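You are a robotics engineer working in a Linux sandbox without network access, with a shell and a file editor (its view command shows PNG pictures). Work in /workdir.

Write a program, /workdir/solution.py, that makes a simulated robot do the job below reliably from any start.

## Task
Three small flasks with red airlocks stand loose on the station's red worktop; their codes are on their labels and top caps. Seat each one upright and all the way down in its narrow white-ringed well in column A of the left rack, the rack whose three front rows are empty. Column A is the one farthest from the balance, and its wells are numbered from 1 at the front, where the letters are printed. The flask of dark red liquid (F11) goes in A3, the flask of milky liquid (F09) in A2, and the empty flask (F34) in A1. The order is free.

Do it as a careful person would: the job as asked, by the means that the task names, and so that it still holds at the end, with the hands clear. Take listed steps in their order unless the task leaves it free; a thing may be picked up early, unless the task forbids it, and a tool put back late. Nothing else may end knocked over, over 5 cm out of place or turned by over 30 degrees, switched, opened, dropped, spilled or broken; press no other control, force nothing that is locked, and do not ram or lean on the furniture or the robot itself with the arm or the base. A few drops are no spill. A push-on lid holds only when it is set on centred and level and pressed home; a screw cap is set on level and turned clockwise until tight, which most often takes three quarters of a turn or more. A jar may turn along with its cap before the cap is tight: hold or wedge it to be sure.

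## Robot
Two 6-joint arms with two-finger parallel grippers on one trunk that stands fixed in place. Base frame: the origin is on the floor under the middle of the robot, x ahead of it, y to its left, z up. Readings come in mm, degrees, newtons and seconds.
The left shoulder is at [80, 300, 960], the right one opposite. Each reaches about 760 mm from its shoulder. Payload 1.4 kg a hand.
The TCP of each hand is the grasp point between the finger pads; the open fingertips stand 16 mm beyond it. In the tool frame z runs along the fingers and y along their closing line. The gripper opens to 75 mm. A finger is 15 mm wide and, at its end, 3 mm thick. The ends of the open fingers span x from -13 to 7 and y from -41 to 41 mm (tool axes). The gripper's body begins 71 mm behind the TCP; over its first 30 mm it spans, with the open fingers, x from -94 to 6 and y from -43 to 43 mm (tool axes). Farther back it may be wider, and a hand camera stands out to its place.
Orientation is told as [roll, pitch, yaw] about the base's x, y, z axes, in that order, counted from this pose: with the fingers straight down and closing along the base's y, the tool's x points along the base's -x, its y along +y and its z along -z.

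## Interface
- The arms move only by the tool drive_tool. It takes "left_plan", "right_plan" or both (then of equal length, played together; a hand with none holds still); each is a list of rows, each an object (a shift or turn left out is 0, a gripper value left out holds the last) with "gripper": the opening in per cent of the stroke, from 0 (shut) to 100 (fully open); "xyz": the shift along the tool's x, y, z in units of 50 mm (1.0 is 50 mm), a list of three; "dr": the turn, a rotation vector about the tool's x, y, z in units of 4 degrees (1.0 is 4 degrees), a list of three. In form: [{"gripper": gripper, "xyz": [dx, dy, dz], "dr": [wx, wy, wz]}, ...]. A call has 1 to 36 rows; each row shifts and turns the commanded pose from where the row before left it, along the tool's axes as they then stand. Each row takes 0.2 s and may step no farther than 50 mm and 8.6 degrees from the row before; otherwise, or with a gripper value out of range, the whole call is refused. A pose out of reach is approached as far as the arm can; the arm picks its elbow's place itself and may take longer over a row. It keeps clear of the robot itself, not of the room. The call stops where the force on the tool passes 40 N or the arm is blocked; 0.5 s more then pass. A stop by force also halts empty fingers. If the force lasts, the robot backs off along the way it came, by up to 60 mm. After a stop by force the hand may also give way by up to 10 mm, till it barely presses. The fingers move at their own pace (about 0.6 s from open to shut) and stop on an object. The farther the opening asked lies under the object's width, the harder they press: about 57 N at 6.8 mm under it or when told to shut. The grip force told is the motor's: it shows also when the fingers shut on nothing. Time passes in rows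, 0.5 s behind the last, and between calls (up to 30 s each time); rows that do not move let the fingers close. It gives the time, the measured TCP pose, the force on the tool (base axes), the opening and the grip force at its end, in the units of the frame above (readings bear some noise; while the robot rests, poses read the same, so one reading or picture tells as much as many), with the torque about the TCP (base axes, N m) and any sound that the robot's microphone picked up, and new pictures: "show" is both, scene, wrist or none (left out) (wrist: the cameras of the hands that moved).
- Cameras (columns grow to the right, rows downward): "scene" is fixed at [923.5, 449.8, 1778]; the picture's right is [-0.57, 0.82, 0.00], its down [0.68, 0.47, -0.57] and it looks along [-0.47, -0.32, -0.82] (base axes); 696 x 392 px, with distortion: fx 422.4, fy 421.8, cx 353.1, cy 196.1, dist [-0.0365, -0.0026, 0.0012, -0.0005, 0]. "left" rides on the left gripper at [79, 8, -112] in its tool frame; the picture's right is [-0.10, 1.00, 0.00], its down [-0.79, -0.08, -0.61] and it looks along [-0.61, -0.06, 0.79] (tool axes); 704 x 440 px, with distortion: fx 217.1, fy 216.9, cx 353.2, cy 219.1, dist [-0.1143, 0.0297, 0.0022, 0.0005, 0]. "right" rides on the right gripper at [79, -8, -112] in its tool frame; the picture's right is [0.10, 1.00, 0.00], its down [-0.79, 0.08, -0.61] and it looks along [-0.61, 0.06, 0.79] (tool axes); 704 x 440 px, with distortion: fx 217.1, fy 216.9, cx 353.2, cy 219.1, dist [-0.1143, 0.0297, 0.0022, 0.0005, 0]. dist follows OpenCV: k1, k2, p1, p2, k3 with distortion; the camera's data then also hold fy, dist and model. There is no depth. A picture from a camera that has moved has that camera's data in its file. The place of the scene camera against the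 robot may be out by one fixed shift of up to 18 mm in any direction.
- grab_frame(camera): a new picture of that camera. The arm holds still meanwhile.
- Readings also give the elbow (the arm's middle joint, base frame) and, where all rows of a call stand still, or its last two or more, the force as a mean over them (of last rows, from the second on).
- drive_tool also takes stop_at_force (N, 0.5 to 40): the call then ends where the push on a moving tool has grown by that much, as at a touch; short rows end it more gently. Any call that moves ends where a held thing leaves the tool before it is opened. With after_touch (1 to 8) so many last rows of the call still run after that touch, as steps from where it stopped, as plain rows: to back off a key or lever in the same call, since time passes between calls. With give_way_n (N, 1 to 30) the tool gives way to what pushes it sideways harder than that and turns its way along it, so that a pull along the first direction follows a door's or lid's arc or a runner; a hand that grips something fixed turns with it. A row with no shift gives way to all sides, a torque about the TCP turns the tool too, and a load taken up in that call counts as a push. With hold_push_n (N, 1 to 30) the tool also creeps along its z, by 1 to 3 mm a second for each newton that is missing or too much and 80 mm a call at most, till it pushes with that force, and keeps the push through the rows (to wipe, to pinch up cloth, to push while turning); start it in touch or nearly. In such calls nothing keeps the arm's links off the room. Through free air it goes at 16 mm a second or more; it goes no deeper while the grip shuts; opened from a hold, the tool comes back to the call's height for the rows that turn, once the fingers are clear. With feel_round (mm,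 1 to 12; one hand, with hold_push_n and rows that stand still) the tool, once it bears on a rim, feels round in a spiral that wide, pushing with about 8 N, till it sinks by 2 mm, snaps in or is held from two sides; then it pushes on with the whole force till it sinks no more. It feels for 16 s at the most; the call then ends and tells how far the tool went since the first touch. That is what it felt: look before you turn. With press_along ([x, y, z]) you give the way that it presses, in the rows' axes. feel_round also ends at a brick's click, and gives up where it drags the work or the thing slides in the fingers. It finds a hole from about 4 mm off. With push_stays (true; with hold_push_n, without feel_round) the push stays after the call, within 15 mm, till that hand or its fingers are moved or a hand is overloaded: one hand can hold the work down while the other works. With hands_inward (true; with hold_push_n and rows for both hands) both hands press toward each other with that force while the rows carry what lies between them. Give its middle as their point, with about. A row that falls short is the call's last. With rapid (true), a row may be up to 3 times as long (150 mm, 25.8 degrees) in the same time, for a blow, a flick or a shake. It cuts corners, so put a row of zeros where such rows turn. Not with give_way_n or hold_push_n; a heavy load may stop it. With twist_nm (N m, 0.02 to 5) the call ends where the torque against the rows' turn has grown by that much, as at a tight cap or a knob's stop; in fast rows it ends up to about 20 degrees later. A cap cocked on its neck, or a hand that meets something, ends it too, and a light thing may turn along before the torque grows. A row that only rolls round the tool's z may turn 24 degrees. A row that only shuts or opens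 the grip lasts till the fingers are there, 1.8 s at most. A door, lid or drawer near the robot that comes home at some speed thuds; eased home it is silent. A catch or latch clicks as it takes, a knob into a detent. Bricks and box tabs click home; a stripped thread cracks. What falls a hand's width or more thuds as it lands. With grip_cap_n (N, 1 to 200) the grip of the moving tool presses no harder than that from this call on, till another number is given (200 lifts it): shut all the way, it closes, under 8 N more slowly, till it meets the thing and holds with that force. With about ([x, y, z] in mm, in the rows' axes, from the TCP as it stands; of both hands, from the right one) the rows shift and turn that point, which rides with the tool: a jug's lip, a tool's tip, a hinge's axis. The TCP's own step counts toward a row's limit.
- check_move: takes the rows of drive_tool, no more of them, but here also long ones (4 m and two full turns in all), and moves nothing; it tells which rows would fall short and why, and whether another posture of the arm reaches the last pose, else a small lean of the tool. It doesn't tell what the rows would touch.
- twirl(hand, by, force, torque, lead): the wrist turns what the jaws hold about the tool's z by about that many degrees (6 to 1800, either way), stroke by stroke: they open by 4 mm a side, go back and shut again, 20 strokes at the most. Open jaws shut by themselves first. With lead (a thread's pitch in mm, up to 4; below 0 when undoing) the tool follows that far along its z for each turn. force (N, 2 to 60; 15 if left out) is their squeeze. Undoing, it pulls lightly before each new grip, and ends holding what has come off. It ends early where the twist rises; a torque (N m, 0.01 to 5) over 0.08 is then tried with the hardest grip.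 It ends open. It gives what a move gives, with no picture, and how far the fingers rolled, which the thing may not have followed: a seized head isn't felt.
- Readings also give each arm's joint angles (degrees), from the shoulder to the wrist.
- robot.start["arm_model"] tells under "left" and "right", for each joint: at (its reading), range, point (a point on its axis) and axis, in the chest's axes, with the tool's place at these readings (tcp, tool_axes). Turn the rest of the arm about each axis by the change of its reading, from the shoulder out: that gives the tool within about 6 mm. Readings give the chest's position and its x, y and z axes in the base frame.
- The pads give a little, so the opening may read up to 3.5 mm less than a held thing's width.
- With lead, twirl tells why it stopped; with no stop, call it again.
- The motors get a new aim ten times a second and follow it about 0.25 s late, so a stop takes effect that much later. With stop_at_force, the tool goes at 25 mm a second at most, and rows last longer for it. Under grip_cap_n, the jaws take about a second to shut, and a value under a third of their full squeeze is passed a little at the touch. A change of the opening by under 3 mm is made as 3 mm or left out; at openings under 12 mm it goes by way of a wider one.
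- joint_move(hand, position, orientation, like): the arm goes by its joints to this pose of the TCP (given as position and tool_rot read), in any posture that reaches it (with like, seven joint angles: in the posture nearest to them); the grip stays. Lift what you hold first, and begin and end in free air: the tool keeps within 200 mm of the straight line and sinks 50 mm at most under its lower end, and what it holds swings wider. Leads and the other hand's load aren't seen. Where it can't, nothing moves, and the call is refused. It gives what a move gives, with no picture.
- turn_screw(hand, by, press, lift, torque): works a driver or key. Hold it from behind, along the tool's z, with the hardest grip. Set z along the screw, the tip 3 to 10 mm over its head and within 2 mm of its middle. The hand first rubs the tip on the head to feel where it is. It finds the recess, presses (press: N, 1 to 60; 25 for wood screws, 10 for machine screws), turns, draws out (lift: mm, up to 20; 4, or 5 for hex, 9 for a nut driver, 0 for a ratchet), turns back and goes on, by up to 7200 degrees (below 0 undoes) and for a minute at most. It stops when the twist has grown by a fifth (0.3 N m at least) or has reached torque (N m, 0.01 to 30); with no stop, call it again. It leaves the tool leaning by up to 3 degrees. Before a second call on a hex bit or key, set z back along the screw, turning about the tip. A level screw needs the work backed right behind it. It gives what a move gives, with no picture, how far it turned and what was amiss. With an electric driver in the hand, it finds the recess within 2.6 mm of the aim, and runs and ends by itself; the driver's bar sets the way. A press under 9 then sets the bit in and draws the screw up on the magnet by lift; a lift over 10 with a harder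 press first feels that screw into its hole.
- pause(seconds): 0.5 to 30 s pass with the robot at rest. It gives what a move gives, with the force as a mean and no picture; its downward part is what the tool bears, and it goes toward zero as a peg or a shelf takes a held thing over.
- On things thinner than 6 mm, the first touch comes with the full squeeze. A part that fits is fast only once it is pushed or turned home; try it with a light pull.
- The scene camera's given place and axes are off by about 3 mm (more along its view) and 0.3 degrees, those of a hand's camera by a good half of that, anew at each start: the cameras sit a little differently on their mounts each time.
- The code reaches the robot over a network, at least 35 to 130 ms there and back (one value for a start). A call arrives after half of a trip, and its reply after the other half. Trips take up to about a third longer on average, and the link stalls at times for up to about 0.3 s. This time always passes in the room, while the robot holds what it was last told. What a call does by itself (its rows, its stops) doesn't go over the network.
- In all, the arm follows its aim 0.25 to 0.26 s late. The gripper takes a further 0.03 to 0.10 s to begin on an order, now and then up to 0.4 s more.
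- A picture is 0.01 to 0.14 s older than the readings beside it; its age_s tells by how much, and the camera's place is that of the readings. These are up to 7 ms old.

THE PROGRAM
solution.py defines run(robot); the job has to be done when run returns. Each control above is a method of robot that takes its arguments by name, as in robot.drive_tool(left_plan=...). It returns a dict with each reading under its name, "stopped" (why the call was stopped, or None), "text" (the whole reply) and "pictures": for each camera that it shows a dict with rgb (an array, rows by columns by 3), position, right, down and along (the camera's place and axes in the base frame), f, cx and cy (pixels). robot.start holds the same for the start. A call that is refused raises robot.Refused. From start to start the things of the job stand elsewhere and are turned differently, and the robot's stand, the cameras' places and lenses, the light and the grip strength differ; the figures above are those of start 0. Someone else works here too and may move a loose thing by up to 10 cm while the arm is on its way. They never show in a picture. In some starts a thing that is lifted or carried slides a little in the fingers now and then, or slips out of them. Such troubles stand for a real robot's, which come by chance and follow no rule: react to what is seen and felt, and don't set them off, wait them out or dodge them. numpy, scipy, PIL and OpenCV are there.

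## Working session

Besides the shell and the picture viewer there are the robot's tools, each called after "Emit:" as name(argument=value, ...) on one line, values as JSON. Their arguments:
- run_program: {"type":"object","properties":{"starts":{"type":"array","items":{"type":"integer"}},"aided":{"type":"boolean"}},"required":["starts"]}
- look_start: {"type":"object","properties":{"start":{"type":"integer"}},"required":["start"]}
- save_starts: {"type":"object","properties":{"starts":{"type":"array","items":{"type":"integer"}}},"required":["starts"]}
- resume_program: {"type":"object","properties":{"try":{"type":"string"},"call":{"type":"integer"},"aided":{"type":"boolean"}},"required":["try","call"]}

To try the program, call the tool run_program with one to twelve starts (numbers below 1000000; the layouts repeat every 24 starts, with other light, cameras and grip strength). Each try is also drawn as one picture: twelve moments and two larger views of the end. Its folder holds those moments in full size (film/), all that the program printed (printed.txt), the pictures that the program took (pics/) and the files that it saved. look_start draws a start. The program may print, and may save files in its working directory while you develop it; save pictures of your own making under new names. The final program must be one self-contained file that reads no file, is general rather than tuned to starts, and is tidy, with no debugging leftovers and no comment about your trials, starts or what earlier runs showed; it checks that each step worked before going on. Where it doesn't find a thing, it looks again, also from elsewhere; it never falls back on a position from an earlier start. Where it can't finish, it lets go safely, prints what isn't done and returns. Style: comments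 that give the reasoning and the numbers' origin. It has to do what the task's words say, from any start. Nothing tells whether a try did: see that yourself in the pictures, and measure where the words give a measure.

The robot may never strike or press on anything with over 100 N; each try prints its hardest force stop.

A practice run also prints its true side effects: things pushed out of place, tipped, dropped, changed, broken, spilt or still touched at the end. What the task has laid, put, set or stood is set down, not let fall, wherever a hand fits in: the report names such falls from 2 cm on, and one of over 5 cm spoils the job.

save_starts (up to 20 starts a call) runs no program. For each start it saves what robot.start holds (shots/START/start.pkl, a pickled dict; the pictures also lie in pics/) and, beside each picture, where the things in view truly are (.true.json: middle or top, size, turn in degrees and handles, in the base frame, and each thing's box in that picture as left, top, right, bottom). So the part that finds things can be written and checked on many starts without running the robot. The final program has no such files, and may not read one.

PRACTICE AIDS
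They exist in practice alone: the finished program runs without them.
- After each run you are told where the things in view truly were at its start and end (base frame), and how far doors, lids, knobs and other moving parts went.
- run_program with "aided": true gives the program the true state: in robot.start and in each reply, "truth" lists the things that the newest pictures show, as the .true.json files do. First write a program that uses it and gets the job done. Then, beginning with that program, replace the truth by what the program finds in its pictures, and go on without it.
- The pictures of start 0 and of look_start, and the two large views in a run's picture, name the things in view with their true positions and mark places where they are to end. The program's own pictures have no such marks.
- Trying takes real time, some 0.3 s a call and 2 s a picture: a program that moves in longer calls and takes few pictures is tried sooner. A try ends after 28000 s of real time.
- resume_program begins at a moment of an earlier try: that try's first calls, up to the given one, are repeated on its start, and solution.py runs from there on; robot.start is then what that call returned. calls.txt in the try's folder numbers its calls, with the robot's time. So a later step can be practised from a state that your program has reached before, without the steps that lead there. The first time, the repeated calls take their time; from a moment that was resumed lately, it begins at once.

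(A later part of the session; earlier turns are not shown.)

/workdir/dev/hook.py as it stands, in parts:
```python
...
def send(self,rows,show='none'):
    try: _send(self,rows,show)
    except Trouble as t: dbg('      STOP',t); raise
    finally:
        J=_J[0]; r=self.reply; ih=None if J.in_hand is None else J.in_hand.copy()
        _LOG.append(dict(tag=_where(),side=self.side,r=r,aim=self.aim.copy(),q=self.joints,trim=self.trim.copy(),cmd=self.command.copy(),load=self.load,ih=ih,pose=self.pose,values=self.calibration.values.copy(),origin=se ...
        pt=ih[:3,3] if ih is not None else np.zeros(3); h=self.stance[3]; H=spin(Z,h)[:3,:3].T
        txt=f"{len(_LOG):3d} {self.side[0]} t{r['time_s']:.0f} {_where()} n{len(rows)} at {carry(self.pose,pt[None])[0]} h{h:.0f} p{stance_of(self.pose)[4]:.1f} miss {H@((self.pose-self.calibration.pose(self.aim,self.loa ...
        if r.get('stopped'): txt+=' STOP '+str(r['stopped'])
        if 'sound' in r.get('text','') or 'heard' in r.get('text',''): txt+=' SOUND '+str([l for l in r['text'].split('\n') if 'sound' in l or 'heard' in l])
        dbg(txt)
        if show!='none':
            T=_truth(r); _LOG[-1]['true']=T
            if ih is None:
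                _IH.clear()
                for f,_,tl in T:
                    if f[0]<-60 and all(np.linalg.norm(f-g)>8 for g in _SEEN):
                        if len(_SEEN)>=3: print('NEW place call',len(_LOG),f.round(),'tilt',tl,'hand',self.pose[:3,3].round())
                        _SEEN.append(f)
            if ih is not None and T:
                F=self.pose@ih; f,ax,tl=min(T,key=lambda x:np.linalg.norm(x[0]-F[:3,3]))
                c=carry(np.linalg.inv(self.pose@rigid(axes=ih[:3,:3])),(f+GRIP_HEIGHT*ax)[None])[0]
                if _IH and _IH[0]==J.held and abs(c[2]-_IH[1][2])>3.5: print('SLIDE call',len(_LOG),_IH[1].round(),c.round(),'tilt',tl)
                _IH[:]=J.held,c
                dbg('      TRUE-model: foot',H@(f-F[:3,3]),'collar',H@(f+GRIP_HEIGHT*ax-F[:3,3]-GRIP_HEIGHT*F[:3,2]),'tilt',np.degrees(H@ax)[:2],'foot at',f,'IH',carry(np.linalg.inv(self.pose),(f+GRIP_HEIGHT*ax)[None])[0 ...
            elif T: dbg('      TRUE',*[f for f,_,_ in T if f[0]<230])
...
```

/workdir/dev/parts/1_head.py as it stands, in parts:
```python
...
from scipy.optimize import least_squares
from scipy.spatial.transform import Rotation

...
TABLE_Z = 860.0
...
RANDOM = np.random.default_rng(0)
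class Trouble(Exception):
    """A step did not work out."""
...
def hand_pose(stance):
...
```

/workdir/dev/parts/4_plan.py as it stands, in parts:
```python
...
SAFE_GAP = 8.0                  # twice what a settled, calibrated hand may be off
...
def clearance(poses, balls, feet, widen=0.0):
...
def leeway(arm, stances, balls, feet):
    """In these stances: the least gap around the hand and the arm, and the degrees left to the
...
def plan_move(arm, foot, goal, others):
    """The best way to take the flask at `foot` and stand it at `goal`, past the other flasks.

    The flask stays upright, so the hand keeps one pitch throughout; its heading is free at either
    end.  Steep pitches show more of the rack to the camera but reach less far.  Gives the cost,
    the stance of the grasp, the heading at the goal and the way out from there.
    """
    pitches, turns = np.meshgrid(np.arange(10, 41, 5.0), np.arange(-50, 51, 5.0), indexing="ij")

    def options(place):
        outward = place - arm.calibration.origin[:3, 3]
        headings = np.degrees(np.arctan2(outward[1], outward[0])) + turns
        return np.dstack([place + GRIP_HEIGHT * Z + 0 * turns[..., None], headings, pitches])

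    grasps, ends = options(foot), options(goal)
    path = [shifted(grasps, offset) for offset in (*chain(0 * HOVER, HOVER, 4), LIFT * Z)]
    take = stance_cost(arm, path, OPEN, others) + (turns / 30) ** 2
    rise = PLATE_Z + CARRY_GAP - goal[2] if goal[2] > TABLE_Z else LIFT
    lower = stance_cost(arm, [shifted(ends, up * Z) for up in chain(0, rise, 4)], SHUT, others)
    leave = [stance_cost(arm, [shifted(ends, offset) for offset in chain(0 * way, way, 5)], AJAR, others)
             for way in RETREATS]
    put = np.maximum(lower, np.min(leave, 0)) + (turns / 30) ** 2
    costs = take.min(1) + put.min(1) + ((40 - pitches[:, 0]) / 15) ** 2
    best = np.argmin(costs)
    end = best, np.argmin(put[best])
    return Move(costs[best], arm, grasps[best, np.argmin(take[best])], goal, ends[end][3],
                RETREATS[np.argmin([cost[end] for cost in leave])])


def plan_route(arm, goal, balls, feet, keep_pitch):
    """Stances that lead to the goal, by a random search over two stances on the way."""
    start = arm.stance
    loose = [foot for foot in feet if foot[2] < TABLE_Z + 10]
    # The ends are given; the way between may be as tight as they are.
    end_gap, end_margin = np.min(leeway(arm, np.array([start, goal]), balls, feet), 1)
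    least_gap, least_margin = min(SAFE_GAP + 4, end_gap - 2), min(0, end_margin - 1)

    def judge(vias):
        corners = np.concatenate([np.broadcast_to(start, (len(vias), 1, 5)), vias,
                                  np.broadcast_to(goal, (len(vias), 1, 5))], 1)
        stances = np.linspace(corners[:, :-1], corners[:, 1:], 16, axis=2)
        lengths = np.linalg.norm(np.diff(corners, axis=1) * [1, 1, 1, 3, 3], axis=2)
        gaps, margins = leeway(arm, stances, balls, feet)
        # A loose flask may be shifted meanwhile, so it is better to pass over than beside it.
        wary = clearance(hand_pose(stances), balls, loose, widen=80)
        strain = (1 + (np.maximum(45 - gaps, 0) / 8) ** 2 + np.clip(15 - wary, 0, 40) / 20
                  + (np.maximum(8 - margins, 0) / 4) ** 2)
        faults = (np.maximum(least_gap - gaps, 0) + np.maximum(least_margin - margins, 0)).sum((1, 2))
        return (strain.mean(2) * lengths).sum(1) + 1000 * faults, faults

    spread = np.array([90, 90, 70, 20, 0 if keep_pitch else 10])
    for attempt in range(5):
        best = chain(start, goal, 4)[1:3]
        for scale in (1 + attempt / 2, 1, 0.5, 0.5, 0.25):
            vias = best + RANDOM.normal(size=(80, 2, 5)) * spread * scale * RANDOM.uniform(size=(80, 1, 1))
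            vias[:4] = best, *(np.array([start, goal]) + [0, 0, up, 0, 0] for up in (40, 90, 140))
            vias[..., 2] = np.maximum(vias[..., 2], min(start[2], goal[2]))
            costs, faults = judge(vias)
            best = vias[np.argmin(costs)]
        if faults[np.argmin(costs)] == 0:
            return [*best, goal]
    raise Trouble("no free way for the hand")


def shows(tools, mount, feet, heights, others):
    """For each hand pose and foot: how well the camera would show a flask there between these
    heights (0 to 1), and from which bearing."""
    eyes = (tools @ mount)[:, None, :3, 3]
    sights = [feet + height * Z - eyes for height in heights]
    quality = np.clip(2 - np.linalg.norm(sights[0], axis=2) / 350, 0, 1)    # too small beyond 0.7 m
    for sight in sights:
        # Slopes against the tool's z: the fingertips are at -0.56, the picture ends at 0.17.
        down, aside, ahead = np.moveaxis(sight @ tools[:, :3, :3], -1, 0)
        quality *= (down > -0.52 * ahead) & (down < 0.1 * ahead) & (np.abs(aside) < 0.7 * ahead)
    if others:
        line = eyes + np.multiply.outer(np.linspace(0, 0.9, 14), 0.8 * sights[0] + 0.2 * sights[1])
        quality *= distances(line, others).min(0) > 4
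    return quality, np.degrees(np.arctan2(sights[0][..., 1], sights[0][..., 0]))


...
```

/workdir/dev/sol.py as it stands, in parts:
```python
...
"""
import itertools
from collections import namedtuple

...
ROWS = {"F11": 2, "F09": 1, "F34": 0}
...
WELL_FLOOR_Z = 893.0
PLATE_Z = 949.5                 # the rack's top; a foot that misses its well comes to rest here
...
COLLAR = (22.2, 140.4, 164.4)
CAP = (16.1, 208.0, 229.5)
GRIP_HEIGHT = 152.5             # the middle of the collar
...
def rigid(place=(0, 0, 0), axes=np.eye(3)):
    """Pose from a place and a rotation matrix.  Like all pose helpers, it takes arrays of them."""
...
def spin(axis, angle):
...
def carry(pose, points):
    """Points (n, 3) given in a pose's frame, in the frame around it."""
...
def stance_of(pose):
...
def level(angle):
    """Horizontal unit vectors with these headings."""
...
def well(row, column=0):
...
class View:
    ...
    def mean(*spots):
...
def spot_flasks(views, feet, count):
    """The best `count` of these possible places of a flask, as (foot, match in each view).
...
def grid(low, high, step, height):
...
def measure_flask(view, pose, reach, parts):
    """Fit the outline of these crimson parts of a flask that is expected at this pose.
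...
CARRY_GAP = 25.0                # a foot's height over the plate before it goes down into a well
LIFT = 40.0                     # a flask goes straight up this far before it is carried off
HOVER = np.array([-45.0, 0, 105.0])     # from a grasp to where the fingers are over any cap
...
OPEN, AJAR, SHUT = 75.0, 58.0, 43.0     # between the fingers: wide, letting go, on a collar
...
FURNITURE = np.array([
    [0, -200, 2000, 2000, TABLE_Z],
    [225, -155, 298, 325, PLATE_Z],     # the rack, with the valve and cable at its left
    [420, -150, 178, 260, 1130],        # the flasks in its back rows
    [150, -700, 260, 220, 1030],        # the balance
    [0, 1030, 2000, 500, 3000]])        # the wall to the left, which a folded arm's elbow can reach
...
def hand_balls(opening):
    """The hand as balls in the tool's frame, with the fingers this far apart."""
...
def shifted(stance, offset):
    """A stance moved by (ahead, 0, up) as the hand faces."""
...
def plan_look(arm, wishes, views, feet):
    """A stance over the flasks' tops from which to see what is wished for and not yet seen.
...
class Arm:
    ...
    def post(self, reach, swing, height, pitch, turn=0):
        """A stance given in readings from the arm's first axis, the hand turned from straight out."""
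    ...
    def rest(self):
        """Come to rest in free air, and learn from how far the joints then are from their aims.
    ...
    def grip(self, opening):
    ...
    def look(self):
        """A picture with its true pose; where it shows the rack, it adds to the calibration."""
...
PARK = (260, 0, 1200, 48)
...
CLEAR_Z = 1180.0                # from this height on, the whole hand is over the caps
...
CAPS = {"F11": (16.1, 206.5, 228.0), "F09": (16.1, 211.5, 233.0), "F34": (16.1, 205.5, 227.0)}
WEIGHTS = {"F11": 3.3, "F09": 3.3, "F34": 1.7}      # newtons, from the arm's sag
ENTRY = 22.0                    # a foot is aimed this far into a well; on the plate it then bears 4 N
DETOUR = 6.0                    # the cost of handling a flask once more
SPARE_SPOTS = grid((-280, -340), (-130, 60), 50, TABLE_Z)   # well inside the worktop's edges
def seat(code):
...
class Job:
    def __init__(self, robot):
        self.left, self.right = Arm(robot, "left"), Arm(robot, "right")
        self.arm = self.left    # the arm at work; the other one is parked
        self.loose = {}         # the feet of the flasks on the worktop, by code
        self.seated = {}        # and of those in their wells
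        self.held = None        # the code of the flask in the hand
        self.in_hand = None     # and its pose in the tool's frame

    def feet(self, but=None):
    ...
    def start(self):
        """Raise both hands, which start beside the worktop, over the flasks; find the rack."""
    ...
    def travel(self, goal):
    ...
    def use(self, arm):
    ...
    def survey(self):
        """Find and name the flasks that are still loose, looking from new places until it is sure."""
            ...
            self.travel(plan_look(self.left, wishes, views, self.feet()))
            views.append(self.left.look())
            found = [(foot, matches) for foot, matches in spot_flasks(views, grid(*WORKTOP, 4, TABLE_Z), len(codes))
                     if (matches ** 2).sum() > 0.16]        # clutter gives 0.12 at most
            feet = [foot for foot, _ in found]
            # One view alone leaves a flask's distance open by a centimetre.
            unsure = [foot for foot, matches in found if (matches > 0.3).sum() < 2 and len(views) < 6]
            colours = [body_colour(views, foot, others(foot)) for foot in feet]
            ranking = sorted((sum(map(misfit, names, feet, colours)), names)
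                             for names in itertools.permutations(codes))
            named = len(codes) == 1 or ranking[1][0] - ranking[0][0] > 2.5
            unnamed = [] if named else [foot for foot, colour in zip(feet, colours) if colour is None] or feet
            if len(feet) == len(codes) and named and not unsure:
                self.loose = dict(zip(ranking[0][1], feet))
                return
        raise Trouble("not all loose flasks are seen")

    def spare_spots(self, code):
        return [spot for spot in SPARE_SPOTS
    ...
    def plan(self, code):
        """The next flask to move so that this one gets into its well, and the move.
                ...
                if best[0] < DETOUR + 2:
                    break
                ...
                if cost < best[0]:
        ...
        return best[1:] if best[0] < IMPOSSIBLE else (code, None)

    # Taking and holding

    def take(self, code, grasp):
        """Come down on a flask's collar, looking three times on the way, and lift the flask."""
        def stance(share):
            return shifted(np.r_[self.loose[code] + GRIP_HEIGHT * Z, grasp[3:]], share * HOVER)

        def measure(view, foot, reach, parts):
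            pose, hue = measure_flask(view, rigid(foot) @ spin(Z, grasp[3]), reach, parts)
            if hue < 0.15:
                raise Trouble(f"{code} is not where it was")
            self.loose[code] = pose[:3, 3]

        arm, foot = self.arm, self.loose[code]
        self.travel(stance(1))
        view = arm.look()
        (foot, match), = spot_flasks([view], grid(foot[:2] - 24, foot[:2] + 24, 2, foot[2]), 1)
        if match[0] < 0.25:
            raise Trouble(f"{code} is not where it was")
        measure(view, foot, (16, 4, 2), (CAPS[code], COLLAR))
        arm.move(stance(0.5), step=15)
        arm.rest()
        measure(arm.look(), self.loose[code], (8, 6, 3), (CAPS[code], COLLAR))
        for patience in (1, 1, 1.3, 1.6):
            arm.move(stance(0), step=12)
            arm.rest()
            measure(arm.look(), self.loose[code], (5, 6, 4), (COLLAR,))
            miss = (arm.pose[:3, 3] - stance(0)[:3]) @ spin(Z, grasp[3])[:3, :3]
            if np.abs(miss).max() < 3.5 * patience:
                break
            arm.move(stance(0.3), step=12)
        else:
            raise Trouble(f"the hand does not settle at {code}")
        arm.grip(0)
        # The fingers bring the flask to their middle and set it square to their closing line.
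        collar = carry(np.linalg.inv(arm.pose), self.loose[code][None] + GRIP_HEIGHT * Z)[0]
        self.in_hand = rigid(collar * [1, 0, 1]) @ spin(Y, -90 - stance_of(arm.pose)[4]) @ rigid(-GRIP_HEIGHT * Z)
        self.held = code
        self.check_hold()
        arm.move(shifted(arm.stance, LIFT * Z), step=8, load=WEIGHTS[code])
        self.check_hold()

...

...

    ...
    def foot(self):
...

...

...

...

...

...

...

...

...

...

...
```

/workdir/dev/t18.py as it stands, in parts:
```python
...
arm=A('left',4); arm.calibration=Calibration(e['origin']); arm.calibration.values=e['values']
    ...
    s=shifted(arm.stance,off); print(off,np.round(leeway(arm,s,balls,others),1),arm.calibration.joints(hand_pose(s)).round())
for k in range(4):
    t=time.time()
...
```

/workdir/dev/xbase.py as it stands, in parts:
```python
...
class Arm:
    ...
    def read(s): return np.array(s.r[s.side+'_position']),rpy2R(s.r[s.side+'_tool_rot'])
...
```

```bash
cd /workdir; cp -r dev/parts dev/parts_v2; python - <<'EOF'
import re
p='/workdir/dev/parts/4_plan.py'; s=open(p).read()
a=s.index('def plan_route('); b=s.index('def shows(')
s=s[:a]+'''def plan_route(arm, goal, balls, feet, keep_pitch):
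    """Stances that lead to the goal: the cheapest way through a net of random stances, which is
    drawn anew a few times around the best way so far."""
    route = np.array([arm.stance, goal])
    loose = [foot for foot in feet if foot[2] < TABLE_Z + 10]
    # The ends are given; the way between may be as tight as they are.
    end_gap, end_margin = np.min(leeway(arm, route, balls, feet), 1)
    least_gap, least_margin = min(SAFE_GAP + 4, end_gap - 2), min(0, end_margin - 1)

    def judge(stances):
        """The cost of a millimetre's way at these stances, and by how much they are not free."""
        gaps, margins = leeway(arm, stances, balls, feet)
        # A loose flask may be shifted meanwhile, so it is better to pass over than beside it.
        wary = clearance(hand_pose(stances), balls, loose, widen=80)
        return (1 + (np.maximum(45 - gaps, 0) / 8) ** 2 + np.clip(15 - wary, 0, 40) / 20
                + (np.maximum(8 - margins, 0) / 4) ** 2,
                np.maximum(least_gap - gaps, 0) + np.maximum(least_margin - margins, 0))

    spread = np.array([90, 90, 70, 20, 0 if keep_pitch else 10])
    for attempt in range(1, 6):
        for scale in (1 + attempt / 3, 0.8, 0.4):
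            nodes = RANDOM.choice(route, 200) + RANDOM.normal(size=(200, 5)) * spread * scale * RANDOM.uniform(size=(200, 1))
            nodes[:, 2] = np.maximum(nodes[:, 2], min(route[0, 2], goal[2]))
            nodes = np.r_[route, nodes[judge(nodes)[1] == 0][:22]]
            legs = np.triu_indices(len(nodes), 1)
            strain, faults = judge(np.linspace(*nodes[legs,], 16))
            lengths = np.linalg.norm(np.subtract(*nodes[legs,]) * [1, 1, 1, 3, 3], axis=1)
            costs = np.zeros((len(nodes), len(nodes)))
            costs[legs] = 60 + strain.mean(0) * lengths + 1000 * faults.sum(0)      # 60 for a corner
            _, onward = dijkstra(costs, directed=False, indices=len(route) - 1, return_predecessors=True)
            way = [0]
            while onward[way[-1]] >= 0:
                way.append(onward[way[-1]])
            route = nodes[way]
        if not judge(np.linspace(route[:-1], route[1:], 31))[1].any():
            return route[1:]
    raise Trouble("no free way for the hand")


'''+s[b:]
s=s.replace("np.arange(10, 41, 5.0)","np.arange(0, 31, 5.0)").replace("((40 - pitches[:, 0]) / 15) ** 2","((30 - pitches[:, 0]) / 12) ** 2")
open(p,'w').write(s)
p='/workdir/dev/parts/1_head.py'; s=open(p).read()
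s=s.replace("from scipy.spatial.transform","from scipy.sparse.csgraph import dijkstra\nfrom scipy.spatial.transform")
open(p,'w').write(s)
EOF
cd dev; python mk.py; sed -i 's/range(4):$/range(10):/' t18.py; python t18.py | tail -n +17 | tr -d '\n' | sed 's/\]\] /]] \n/g' | sed 's/  */ /g'; echo; python t15.py
```

```text
[[-419.1 -332.5 1068. -87.9 20. ] [-369.8 -100.6 1219.6 -66.7 20. ] [ 113.7 2. 1201.1 -37.9 19.8] [ 175.8 1.9 1131.1 -31. 19.8]] 
1.1954452991485596[[-346.1 -314.1 1072.7 -62.4 20. ] [-449.9 -232.2 1057.2 -64.4 20. ] [ 4.7 226.8 1277.5 -3. 19.8] [ 175.8 1.9 1131.1 -31. 19.8]] 
1.1933982372283936[[-306.7 -319.5 1076.3 -66.2 20. ] [-456.1 -197.8 1069.7 -52.5 20. ] [-265.7 -93.7 1239.2 -60.7 20. ] [ 152.2 -12.1 1153.2 -33.4 19.8] [ 175.8 1.9 1131.1 -31. 19.8]] 
1.210021734237671[[-291.8 -332.4 1051.3 -60.2 20. ] [-451.9 -168.3 1185.7 -62. 20. ] [ 62.5 71.8 1237.7 -60.7 19.8] [ 175.8 1.9 1131.1 -31. 19.8]] 
1.1560022830963135[[-362. -302. 1061.1 -55.5 20. ] [-451.2 -171.4 1141. -65.5 20. ] [ 168.5 24.4 1162.1 -31.3 19.8] [ 175.8 1.9 1131.1 -31. 19.8]] 
0.6012687683105469[[-323.3 -299. 1056.4 -49.9 20. ] [-513.7 -223.3 1057.1 -56.8 20. ] [ -19.4 62.6 1299.6 -41.2 19.8] [ 175.8 1.9 1131.1 -31. 19.8]] 
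0.5861399173736572[[-357.4 -324.3 1064.8 -79.2 20. ] [-405.4 -203.8 1215.9 -93. 20. ] [-343.3 -100.5 1210.8 -66.2 20. ] [ 160.9 46.6 1193.9 -35.6 19.8] [ 175.8 1.9 1131.1 -31. 19.8]] 
0.5931670665740967[[-359. -313. 1073. -69.4 20. ] [-378.1 -172.3 1138.7 -59.5 20. ] [ 183.5 18.6 1152.1 -26.2 19.8] [ 175.8 1.9 1131.1 -31. 19.8]] 
1.2327134609222412[[-400.6 -291. 1098.9 -70.8 20. ] [-381.8 -89.2 1217.1 -100.5 20. ] [ 170.4 -8.8 1145. -30.8 19.8] [ 175.8 1.9 1131.1 -31. 19.8]] 
1.3213224411010742[[-400.6 -333.3 1076.4 -94.5 20. ] [-423.5 -102.7 1230. -98.8 20. ] [ 159. 14. 1162. -29. 19.8] [ 175.8 1.9 1131.1 -31. 19.8]] 
1.2557315826416016
0 l F11 c1.0 th25 | l F09 c0.0 th30 | l F34 c0.0 th30 t0
1 l F11 c0.5 th25 | l F09 c5.0 th30 | l F34 c0.1 th30 t0
2 l F11 c2.0 th25 | l F09 c0.3 th30 | l F34 c0.5 th30 t0
3 l F11 c3.3 th25 | l F09 c0.2 th30 | l F34 c0.0 th30 t0
4 r F11 c0.1 th30 ->[-130. -140.] | l F11 c0.3 th25 | l F09 c0.0 th30 | l F34 c0.5 th30 t1
5 l F11 c0.3 th25 | l F09 c0.0 th30 | l F34 c0.3 th30 t0
6 l F11 c0.3 th25 | l F09 c0.1 th30 | l F34 c0.0 th30 t0
7 l F11 c0.4 th25 | l F09 c0.0 th30 | l F34 c0.0 th30 t0
8 l F11 c2.2 th15 | l F09 c3.9 th30 | l F34 c0.0 th30 t0
9 l F11 c6.9 th10 | l F09 c0.0 th30 | l F34 c0.0 th30 t0
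10 l F11 c2.9 th15 | l F09 c0.1 th30 | l F34 c0.0 th30 t0
11 l F11 c0.4 th25 | l F09 c0.0 th30 | l F34 c0.0 th30 t0
12 l F11 c0.8 th25 | l F09 c0.0 th30 | l F34 c0.0 th30 t0
13 r F11 c1.6 th15 ->[-130.   60.] | l F11 c0.3 th25 | l F09 c0.0 th30 | l F34 c0.0 th30 t4
14 l F11 c2.2 th15 | l F09 c0.2 th30 | l F34 c0.0 th30 t0
15 l F11 c0.4 th25 | l F09 c0.1 th30 | l F34 c0.0 th30 t0
16 l F11 c0.3 th25 | l F09 c0.0 th30 | l F34 c0.7 th30 t0
17 l F11 c0.9 th25 | l F09 c0.1 th30 | l F34 c0.0 th30 t0
18 l F11 c0.3 th25 | l F09 c0.0 th30 | l F34 c0.0 th30 t0
19 l F11 c0.3 th25 | l F09 c1.2 th30 | l F34 c0.0 th30 t0
20 l F11 c0.7 th20 | l F09 c0.7 th30 | l F34 c0.0 th30 t0
21 r F11 c0.9 th20 ->[-280. -290.] | l F11 c0.4 th25 | l F09 c0.7 th30 | l F34 c0.1 th30 t0
22 l F11 c6.1 th20 | l F09 c0.0 th30 | l F34 c0.0 th30 t0
23 F11 imp | F09 imp | l F34 c0.7 th20 t7
```

```bash
cd /workdir; python - <<'EOF'
import glob,re,numpy as np
np.set_printoptions(precision=2,suppress=True,linewidth=200)
D={}
for f in sorted(glob.glob('runs/01[6-9]*/dbg.txt')+glob.glob('runs/020*/dbg.txt')):
    last=''
    for l in open(f):
        m=re.match(r' *\d+ [lr] t\d+ (\S+)',l)
        if m: last=m.group(1)
        if 'measure_flask' in l:
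            v=[float(x) for x in re.findall(r'-?\d+\.\d*',l)]
            D.setdefault(last.replace('<genexpr>/',''),[]).append(v[3:6]+v[-1:]+v[2:3])
for k,v in D.items():
    v=np.array(v); print(k,len(v)); 
    for q in (0,5,50,95,100): print('   ',q,np.percentile(v,q,axis=0))
EOF
```

```text
step/take 251
    0 [-16.9   -4.    -2.3    0.22 855.8 ]
    5 [-16.9   -2.7   -1.2    0.26 858.3 ]
    50 [ -1.     0.     0.     0.36 859.6 ]
    95 [  3.85   3.65   0.7    0.42 861.  ]
    100 [ 11.3    4.9    2.9    0.45 862.9 ]
step/take/measure 55
    0 [ -6.3   -1.    -1.7    0.29 856.9 ]
    5 [ -4.75  -0.7   -1.     0.3  857.69]
    50 [ -1.     0.     0.     0.36 860.3 ]
    95 [  0.49   1.3    1.3    0.42 863.69]
    100 [  1.4    1.6    3.9    0.42 864.9 ]
step/take/check_hold 194
    0 [  0.    -2.    -0.7    0.21 856.1 ]
    5 [  0.    -1.3   -0.3    0.26 858.3 ]
    50 [  0.     0.     0.     0.3  876.05]
    95 [  0.     1.     0.4    0.34 901.87]
    100 [  0.     2.     3.     0.36 906.5 ]
step/insert/check_hold 118
    0 [  0.    -1.9   -1.3    0.23 891.2 ]
    5 [ -0.    -1.    -0.7    0.24 892.2 ]
    50 [  0.     0.     0.     0.32 974.2 ]
    95 [  0.     0.6    0.34   0.36 977.4 ]
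    100 [  0.     1.     1.3    0.37 980.1 ]
step 21
    0 [ -2.9   -3.    -1.4    0.28 891.6 ]
    5 [ -1.7   -2.3   -1.3    0.28 891.7 ]
    50 [  1.1   -1.     0.     0.32 893.  ]
    95 [  3.     0.7    0.6    0.36 893.6 ]
    100 [  3.7    2.3    0.6    0.36 893.6 ]
step/set_down/check_hold 5
    0 [  0.    -0.4   -0.3    0.29 895.4 ]
    5 [  0.    -0.38  -0.18   0.29 895.76]
    50 [  0.     0.     0.3    0.32 897.7 ]
    95 [  0.     0.54   0.54   0.35 901.18]
    100 [  0.     0.6    0.6    0.36 901.4 ]
step/set_down/lower/check_hold 5
    0 [  0.    -0.3   -0.3    0.27 858.  ]
    5 [  0.    -0.3   -0.3    0.27 858.46]
    50 [  0.    -0.3    0.     0.32 860.4 ]
    95 [  0.     0.24   0.24   0.33 864.6 ]
    100 [  0.     0.3    0.3    0.33 865.6 ]
step/release 73
    0 [ -2.4   -3.4   -8.3    0.24 851.7 ]
    5 [ -0.34  -2.12  -1.7    0.26 865.2 ]
    50 [  1.4   -0.4    0.     0.32 893.  ]
    95 [  4.1    1.82   0.7    0.35 893.7 ]
    100 [  6.9    3.     8.     0.42 894.7 ]
step/insert/lower/check_hold 68
    0 [  0.    -0.7   -0.7    0.22 890.3 ]
    5 [  0.    -0.3   -0.6    0.25 891.43]
    50 [  0.     0.     0.     0.33 892.7 ]
    95 [  0.     0.3    0.36   0.37 893.5 ]
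    100 [  0.     0.7    1.     0.39 893.7 ]
```

```bash
cd /workdir; python - <<'EOF'
p='/workdir/dev/parts/6_job.py'; s=open(p).read()
a=s.index('    # Taking and holding')
s=s[:a]+'''    # Taking and holding

    def grasp(self, code, foot, heading, pitch):
        """Come down on the collar of the flask at `foot`, looking on the way, and shut the fingers.

        Gives where the foot was found.
        """
        def stance(share):
            return shifted(np.r_[foot + GRIP_HEIGHT * Z, heading, pitch], share * HOVER)

        def measure(view, reach, parts):
            pose, hue = measure_flask(view, rigid(foot) @ spin(Z, heading), reach, parts)
            if hue < SEEN:
                raise Trouble(f"{code} is not where it was")
            return pose[:3, 3]

        arm = self.arm
        self.travel(stance(1))
        view = arm.look()
        (foot, match), = spot_flasks([view], grid(foot[:2] - 24, foot[:2] + 24, 2, foot[2]), 1)
        if match[0] < 0.25:
            raise Trouble(f"{code} is not where it was")
        foot = measure(view, (22, 4, 2), (CAPS[code], COLLAR))
        arm.move(stance(0.5), step=15)
        arm.rest()
        foot = measure(arm.look(), (8, 6, 3), (CAPS[code], COLLAR))
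        for tolerance in (3.5, 3.5, 4.5, 5.5):
            arm.move(stance(0), step=12)
            arm.rest()
            foot = measure(arm.look(), (5, 6, 4), (COLLAR,))
            if np.abs((arm.pose[:3, 3] - stance(0)[:3]) @ spin(Z, heading)[:3, :3]).max() < tolerance:
                break
            arm.move(stance(0.3), step=12)
        else:
            raise Trouble(f"the hand does not settle at {code}")
        arm.grip(SHUT + 8)          # in two steps, so that the fingers do not knock the flask
        arm.grip(0)
        if abs(arm.width - SHUT) > 3:
            arm.grip(OPEN)
            raise Trouble(f"the fingers have not shut on the collar of {code}")
        # The fingers bring the flask to their middle and set it square to their closing line.
        collar = carry(np.linalg.inv(arm.pose), foot[None] + GRIP_HEIGHT * Z)[0]
        self.in_hand = rigid(collar * [1, 0, 1]) @ spin(Y, -90 - stance_of(arm.pose)[4]) @ rigid(-GRIP_HEIGHT * Z)
        self.held = code
        return foot

    def check_hold(self):
        """See that the flask is still held, and follow it if it has slid in the fingers."""
        view = self.arm.look()
        if self.arm.width < 15:     # narrower than any part of a flask
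            code, self.held = self.held, None
            raise Trouble(f"{code} has slipped out of the hand")
        for reach in (12, 50):
            pose, hue = measure_flask(view, view.tool @ self.in_hand, (0, 2, reach), (COLLAR,))
            if hue > SEEN:
                self.in_hand = np.linalg.inv(view.tool) @ pose
                return

    def holding(self, foot, heading):
        """The stance that holds the flask upright with its foot here."""
        return stance_of(rigid(foot) @ spin(Z, heading) @ np.linalg.inv(self.in_hand))

    @property
    def foot(self):
        return (self.arm.pose @ self.in_hand)[:3, 3]

    @property
    def over_rack(self):
        return (np.abs(self.foot[:2] - FURNITURE[1, :2]) < FURNITURE[1, 2:4]).all()

    def lift(self):
        """Raise the held flask clear of the worktop or the rack.

        The wrist gives way under a pull, which jams a flask in its well unless it is led outward.
        """
        lead, height = (5, PLATE_Z + CARRY_GAP) if self.over_rack else (0, TABLE_Z + LIFT)
        rise = max(height - (hand_pose(self.arm.stance) @ self.in_hand)[2, 3], 0)
        self.arm.move(shifted(self.arm.stance, (lead, 0, rise)), step=8, load=WEIGHTS[self.held])
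        self.check_hold()

    # Putting

    def enter(self, mouth, heading):
        """Lower the foot into the mouth of a well; tells whether it went in."""
        self.arm.move(self.holding(mouth + 8 * Z, heading), self.holding(mouth - ENTRY * Z, heading), step=7)
        for radius in (3, 5):       # a foot that has caught on the ring's chamfer is stirred in
            if not PLATE_Z - ENTRY / 2 < self.foot[2] < PLATE_Z - 1:
                break
            circle = radius * level(heading + np.arange(180, 541, 45.0)) - ENTRY * Z
            self.arm.move(*[self.holding(mouth + offset, heading) for offset in circle], step=3)
        return self.foot[2] < PLATE_Z - ENTRY / 2

    def lower(self, foot, heading):
        """Lower the flask to stand here and hand its weight over; gives how far above it stays."""
        self.arm.move(self.holding(foot - 4 * Z, heading), step=7)
        self.arm.move(self.arm.stance, load=0.0)
        self.check_hold()
        return self.foot[2] - foot[2]

    def find_mouth(self, move):
        """Carry the flask to its well and get its foot in.

        A foot that is pressed on the rim slides away from the arm, so it is aimed a little short.
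        A well takes it from about 6 mm off; the further tries lie around the first at that distance.
        """
        ahead, aside = level(move.heading), level(move.heading + 90)
        mouth = np.r_[move.goal[:2], PLATE_Z]
        self.travel(self.holding(mouth - 3 * ahead + CARRY_GAP * Z, move.heading))
        for back, left in ((3, 0), (8, 0), (5, 6), (5, -6), (-3, 0), (14, 0)):
            self.check_hold()
            spot = mouth - back * ahead + left * aside
            if self.enter(spot, move.heading):
                return
            self.arm.move(self.holding(spot + CARRY_GAP * Z, move.heading), step=10)
            self.arm.rest()
        raise Trouble(f"{self.held} does not go into its well")

    def bed(self, move):
        """Lower the flask to the floor of its well.

        Its side port may come down on a neighbour's; a turn takes it past.
        """
        for turn in (0, 15, -15, 30, -30):
            foot, heading = move.goal - 2 * level(move.heading), move.heading + turn
            gap, margin = leeway(self.arm, self.holding(foot, heading), hand_balls(AJAR), self.feet(self.held))
            if (turn == 0 or gap > SAFE_GAP and margin > 0) and self.lower(foot, heading) < SEATED:
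                return
        raise Trouble(f"{self.held} sticks in its well")

    def release(self, way_out):
        """Open only a little while the fingers are beside the flask, and draw back."""
        self.held = None
        self.arm.grip(AJAR)
        self.arm.move(shifted(self.arm.stance, way_out), step=12)
        self.arm.grip(OPEN)
        self.arm.rest()

    def set_down(self, move):
        """Stand the held flask on the worktop; the next survey checks on it."""
        self.travel(self.holding(move.goal + LIFT * Z, move.heading))
        self.check_hold()
        if self.lower(move.goal, move.heading) > 2 * SEATED:
            raise Trouble(f"{self.held} does not reach the worktop")
        self.loose[self.held] = move.goal
        self.release(move.retreat)

    def inspect(self, code):
        """Where the foot of a flask is that stands upright in its well, or None if it is not seen so."""
        views = []
        for _ in range(4):
            if views:
                wish = 1, seat(code)[None], (COLLAR[1], CAP[2]), self.feet(code)
                self.travel(plan_look(self.arm, [wish], views, self.feet()))
            views.append(self.arm.look())
            pose, hue = measure_flask(views[-1], rigid(seat(code) + 10 * Z), (5, 5, 16), (CAPS[code], COLLAR))
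            if hue > SEEN:
                return pose[:3, 3]
        return None

    def insert(self, code, move):
        """Seat the held flask; if it then is seen to stand too high, take it again and go on."""
        self.find_mouth(move)
        for again in range(3):
            if again:
                self.grasp(code, self.seated[code], move.heading, move.grasp[4])
            self.bed(move)
            self.loose.pop(code, None)
            self.seated[code] = move.goal
            self.release(move.retreat)
            foot = self.inspect(code)
            if foot is None:
                raise Trouble(f"{code} is not seen upright in its well")
            self.seated[code] = foot
            if foot[2] < WELL_FLOOR_Z + SEATED:
                self.done.add(code)
                return

    # The whole

    def step(self, code):
        """Move one flask on the way to seating this one; tells whether there was a move to make."""
        self.survey()
        moved, move = self.plan(code) if code in self.loose else (code, None)
        if move is None:
            print(f"{code} is not found, or it or its well is out of reach")
            return False
        self.use(move.arm)
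        foot = self.grasp(moved, self.loose[moved], *move.grasp[3:])
        self.way_back = move._replace(goal=foot, heading=move.grasp[3], retreat=HOVER)
        self.lift()
        if move.goal[2] == TABLE_Z:
            self.set_down(move)
        else:
            self.insert(code, move)
        return True

    def recover(self):
        """Stand a held flask back where it came from, and raise the hand over the flasks."""
        if self.held:
            self.seated.pop(self.held, None)
            self.lift()
            self.set_down(self.way_back)
        rise = CLEAR_Z - self.arm.stance[2]
        if rise > 0:
            self.arm.move(shifted(self.arm.stance, HOVER * min(rise / HOVER[2], 1)), step=12)
        self.arm.grip(OPEN)

    def work(self):
        self.start()
        # From the back to the front, so that no seated flask is in the way of the next one.
        troubled = False
        for code in sorted(ROWS, key=ROWS.get, reverse=True):
            for _ in range(7):
                try:
                    if troubled:
                        self.recover()
                    troubled = False
                    if code in self.seated or not self.step(code):
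                        break
                except Trouble as trouble:
                    print(trouble)
                    troubled = True
        if troubled:
            self.recover()
        self.travel(self.arm.post(*PARK))

    def let_go(self):
        """The last resort with a flask in the hand: lower it till something bears it, and leave it."""
        with contextlib.suppress(Trouble):
            self.lower(np.r_[self.foot[:2], WELL_FLOOR_Z if self.over_rack else TABLE_Z], self.arm.stance[3])
        with contextlib.suppress(Trouble):
            self.release(HOVER)


def run(robot):
    job = Job(robot)
    try:
        job.work()
    except Trouble as trouble:
        print(trouble)
    if job.held:
        job.let_go()
    for code, row in ROWS.items():
        print(f"{code} is seated in A{row + 1}" if code in job.done else f"NOT DONE: {code} in A{row + 1}")
'''
s=s.replace('''        self.held = None        # the code of the flask in the hand
        self.in_hand = None     # and its pose in the tool's frame
''','''        self.done = set()       # the codes of those that were seen all the way down
        self.held = None        # the code of the flask in the hand,
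        self.in_hand = None     # its pose in the tool's frame
        self.way_back = None    # and the move that would stand it back where it was
''')
s=s.replace('''DETOUR = 6.0 ''','''SEATED = 6.0                    # a flask on its floor is measured up to 2 mm high, one on a port 20 mm
SEEN = 0.15                     # measure_flask's hue is over 0.2 on a flask and near 0 beside it
DETOUR = 6.0 ''')
s=s.replace('''            ranking = sorted((sum(map(misfit, names, feet, colours)), names)
                             for names in itertools.permutations(codes))
            named = len(codes) == 1 or ranking[1][0] - ranking[0][0] > 2.5
''','''            ranking = sorted((sum(map(misfit, names, feet, colours)), names)
                             for names in itertools.permutations(codes, len(feet)))
            named = len(ranking) == 1 or ranking[1][0] - ranking[0][0] > 2.5
''')
s=s.replace('''                self.loose = dict(zip(ranking[0][1], feet))
                return
        raise Trouble("not all loose flasks are seen")
''','''                break
        self.loose = dict(zip(ranking[0][1], feet))
        if not named:
            raise Trouble("the loose flasks cannot be told apart")
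''')
open(p,'w').write(s)
p='/workdir/dev/parts/1_head.py'; s=open(p).read()
s=s.replace("import itertools\n","import contextlib\nimport itertools\n")
open(p,'w').write(s)
p='/workdir/dev/hook.py'; s=open(p).read()
s=s.replace("ih=None if J.in_hand is None else","ih=None if J.held is None else")
open(p,'w').write(s)
EOF
python dev/mk.py hook.py; python -c "import ast;ast.parse(open('solution.py').read())"; python -m pyflakes dev/sol.py 2>&1 | head
```

```text
python3.13: No module named pyflakes
```

Emit:
run_program(starts=[1010,1012,1013,1014])

```text
start 1010: the program ran to its end; ended at 286 s after 185 calls; force stops 0; side effects: none; picture: runs/023_start1010/film.png
truly, at the start (base frame, mm): small fermentation flask middle [543.0, -49.0, 939.0], turned -64.0 degrees; small fermentation flask middle [424.0, 9.0, 939.0], turned -109.0 degrees; small fermentation flask middle [291.0, 165.0, 939.0], turned -165.0 degrees; left coolant valve middle [416.0, 390.0, 890.0], turned to 0.0 degrees (shut 0.0, open 90.0); airlock middle [294.0, 154.0, 1041.0], turned -165.0 degrees; left rack cable middle [500.0, 433.0, 907.0]; airlock middle [553.0, -44.0, 1041.0], turned -64.0 degrees; airlock middle [435.0, 5.0, 1044.0], turned -109.0 degrees; vent cap middle [553.0, -44.0, 1077.0], turned -64.0 degrees; vent cap middle [435.0, 5.0, 1082.0], turned -109.0 degrees
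truly, at the end (base frame, mm): small fermentation flask middle [664.0, 419.0, 972.0], turned 13.0 degrees; small fermentation flask middle [588.0, 364.0, 972.0], turned -79.0 degrees; left rack well A2 top [596.0, 367.0, 893.0], turned -45.0 degrees; small fermentation flask middle [525.0, 307.0, 972.0], turned -113.0 degrees; left rack well A1 top [533.0, 304.0, 893.0], turned -45.0 degrees; vent cap middle [535.0, 302.0, 1109.0], turned -113.0 degrees; airlock middle [535.0, 302.0, 1074.0], turned -113.0 degrees; vent cap middle [599.0, 366.0, 1115.0], turned -79.0 degrees; airlock middle [599.0, 366.0, 1077.0], turned -79.0 degrees; left coolant valve middle [416.0, 390.0, 890.0], turned to 0.0 degrees (shut 0.0, open 90.0); left rack cable middle [500.0, 433.0, 907.0]; vent cap middle [662.0, 430.0, 1110.0], turned 13.0 degrees; airlock middle [662.0, 430.0, 1074.0], turned 13.0 degrees
truly, parts that move: left coolant valve turns from 0 (shut) to 90 (open) degrees: 0 at the start, 0 to 0 on the way, 0 at the end; balance tare key slides from 0 (shut) to 2 (open) mm: -0 at the start, -0 to -0 on the way, -0 at the end; balance power key slides from 0 (shut) to 2 (open) mm: -0 at the start, -0 to -0 on the way, -0 at the end
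the left arm stopped: stopped in row 8 (left hand): the arm was blocked; the commanded pose is now the measured one
F11 is seated in A3
F09 is seated in A2
F34 is seated in A1

start 1012: the program ran to its end; ended at 263 s after 170 calls; force stops 0; side effects: none; picture: runs/023_start1012/film.png
truly, at the start (base frame, mm): small fermentation flask middle [577.0, -110.0, 939.0], turned 77.0 degrees; left rack well A3 top [659.0, 430.0, 893.0], turned -45.0 degrees; small fermentation flask middle [517.0, -7.0, 939.0], turned 159.0 degrees; left rack well A2 top [596.0, 367.0, 893.0], turned -45.0 degrees; small fermentation flask middle [295.0, 162.0, 939.0], turned 16.0 degrees; left rack well A1 top [533.0, 304.0, 893.0], turned -45.0 degrees; airlock middle [292.0, 173.0, 1041.0], turned 16.0 degrees; vent cap middle [292.0, 173.0, 1076.0], turned 16.0 degrees; left rack cable middle [500.0, 433.0, 907.0]; airlock middle [566.0, -107.0, 1041.0], turned 77.0 degrees; vent cap middle [566.0, -107.0, 1077.0], turned 77.0 degrees; airlock middle [513.0, -18.0, 1044.0], turned 159.0 degrees; vent cap middle [513.0, -18.0, 1082.0], turned 159.0 degrees
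truly, at the end (base frame, mm): small fermentation flask middle [672.0, 435.0, 972.0], turned 114.0 degrees; left rack well A3 top [659.0, 430.0, 893.0], turned -45.0 degrees; small fermentation flask middle [595.0, 377.0, 972.0], turned -158.0 degrees; left rack well A2 top [596.0, 367.0, 893.0], turned -45.0 degrees; small fermentation flask middle [546.0, 299.0, 972.0], turned 70.0 degrees; left rack well A1 top [533.0, 304.0, 893.0], turned -45.0 degrees; vent cap middle [536.0, 303.0, 1109.0], turned 70.0 degrees; airlock middle [536.0, 303.0, 1074.0], turned 70.0 degrees; vent cap middle [599.0, 366.0, 1115.0], turned -158.0 degrees; airlock middle [599.0, 366.0, 1077.0], turned -158.0 degrees; left coolant valve middle [416.0, 390.0, 890.0], turned to 0.0 degrees (shut 0.0, open 90.0); left rack cable middle [500.0, 433.0, 907.0]; vent cap middle [662.0, 430.0, 1110.0], turned 114.0 degrees; airlock middle [662.0, 430.0, 1074.0], turned 114.0 degrees
truly, parts that move: left coolant valve turns from 0 (shut) to 90 (open) degrees: 0 at the start, 0 to 0 on the way, 0 at the end; balance tare key slides from 0 (shut) to 2 (open) mm: -0 at the start, -0 to -0 on the way, -0 at the end; balance power key slides from 0 (shut) to 2 (open) mm: -0 at the start, -0 to -0 on the way, -0 at the end
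F11 is seated in A3
F09 is seated in A2
F34 is seated in A1

start 1013: the program ran to its end; ended at 196 s after 130 calls; force stops 0; side effects: none; picture: runs/023_start1013/film.png
truly, at the start (base frame, mm): small fermentation flask middle [537.0, -116.0, 939.0], turned 111.0 degrees; small fermentation flask middle [543.0, 127.0, 939.0], turned -75.0 degrees; left rack well A2 top [596.0, 367.0, 893.0], turned -45.0 degrees; small fermentation flask middle [306.0, 130.0, 939.0], turned -2.0 degrees; left rack well A1 top [533.0, 304.0, 893.0], turned -45.0 degrees; airlock middle [306.0, 141.0, 1041.0], turned -2.0 degrees; left rack cable middle [500.0, 433.0, 907.0]; vent cap middle [306.0, 141.0, 1076.0], turned -2.0 degrees; airlock middle [526.0, -120.0, 1041.0], turned 111.0 degrees; vent cap middle [526.0, -120.0, 1077.0], turned 111.0 degrees; airlock middle [554.0, 130.0, 1044.0], turned -75.0 degrees; vent cap middle [554.0, 130.0, 1082.0], turned -75.0 degrees
truly, at the end (base frame, mm): small fermentation flask middle [664.0, 441.0, 972.0], turned 166.0 degrees; small fermentation flask middle [589.0, 362.0, 972.0], turned -48.0 degrees; left rack well A2 top [596.0, 367.0, 893.0], turned -45.0 degrees; small fermentation flask middle [542.0, 295.0, 972.0], turned 52.0 degrees; left rack well A1 top [533.0, 304.0, 893.0], turned -45.0 degrees; vent cap middle [533.0, 302.0, 1109.0], turned 52.0 degrees; airlock middle [533.0, 302.0, 1074.0], turned 52.0 degrees; vent cap middle [597.0, 369.0, 1115.0], turned -48.0 degrees; airlock middle [597.0, 369.0, 1077.0], turned -48.0 degrees; left coolant valve middle [416.0, 390.0, 890.0], turned to 0.0 degrees (shut 0.0, open 90.0); left rack cable middle [500.0, 433.0, 907.0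]; vent cap middle [662.0, 431.0, 1110.0], turned 166.0 degrees; airlock middle [662.0, 431.0, 1074.0], turned 166.0 degrees
truly, parts that move: left coolant valve turns from 0 (shut) to 90 (open) degrees: 0 at the start, 0 to 0 on the way, 0 at the end; balance tare key slides from 0 (shut) to 2 (open) mm: -0 at the start, -0 to -0 on the way, -0 at the end; balance power key slides from 0 (shut) to 2 (open) mm: -0 at the start, -0 to -0 on the way, -0 at the end
F11 is seated in A3
F09 is seated in A2
F34 is seated in A1

start 1014: the program ran to its end; ended at 184 s after 122 calls; force stops 0; side effects: none; picture: runs/023_start1014/film.png
truly, at the start (base frame, mm): small fermentation flask middle [485.0, -76.0, 939.0], turned -17.0 degrees; small fermentation flask middle [463.0, 129.0, 939.0], turned -72.0 degrees; small fermentation flask middle [379.0, 256.0, 939.0], turned -143.0 degrees; left coolant valve middle [416.0, 390.0, 890.0], turned to 0.0 degrees (shut 0.0, open 90.0); left rack cable middle [500.0, 433.0, 907.0]; airlock middle [385.0, 247.0, 1041.0], turned -143.0 degrees; vent cap middle [385.0, 247.0, 1076.0], turned -143.0 degrees; airlock middle [488.0, -65.0, 1041.0], turned -17.0 degrees; vent cap middle [488.0, -65.0, 1077.0], turned -17.0 degrees; airlock middle [474.0, 133.0, 1044.0], turned -72.0 degrees; vent cap middle [474.0, 133.0, 1082.0], turned -72.0 degrees
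truly, at the end (base frame, mm): small fermentation flask middle [666.0, 420.0, 972.0], turned 35.0 degrees; small fermentation flask middle [589.0, 362.0, 972.0], turned -53.0 degrees; left rack well A2 top [596.0, 367.0, 893.0], turned -45.0 degrees; small fermentation flask middle [524.0, 311.0, 972.0], turned -128.0 degrees; left rack well A1 top [533.0, 304.0, 893.0], turned -45.0 degrees; vent cap middle [533.0, 304.0, 1109.0], turned -128.0 degrees; airlock middle [533.0, 304.0, 1074.0], turned -128.0 degrees; vent cap middle [598.0, 369.0, 1115.0], turned -53.0 degrees; airlock middle [598.0, 369.0, 1077.0], turned -53.0 degrees; left coolant valve middle [416.0, 390.0, 890.0], turned to 0.0 degrees (shut 0.0, open 90.0); vent cap middle [660.0, 429.0, 1110.0], turned 35.0 degrees; left rack cable middle [500.0, 433.0, 907.0]; airlock middle [660.0, 429.0, 1074.0], turned 35.0 degrees
truly, parts that move: left coolant valve turns from 0 (shut) to 90 (open) degrees: 0 at the start, 0 to 0 on the way, 0 at the end; balance tare key slides from 0 (shut) to 2 (open) mm: -0 at the start, -0 to -0 on the way, -0 at the end
F11 is seated in A3
F09 is seated in A2
F34 is seated in A1
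```

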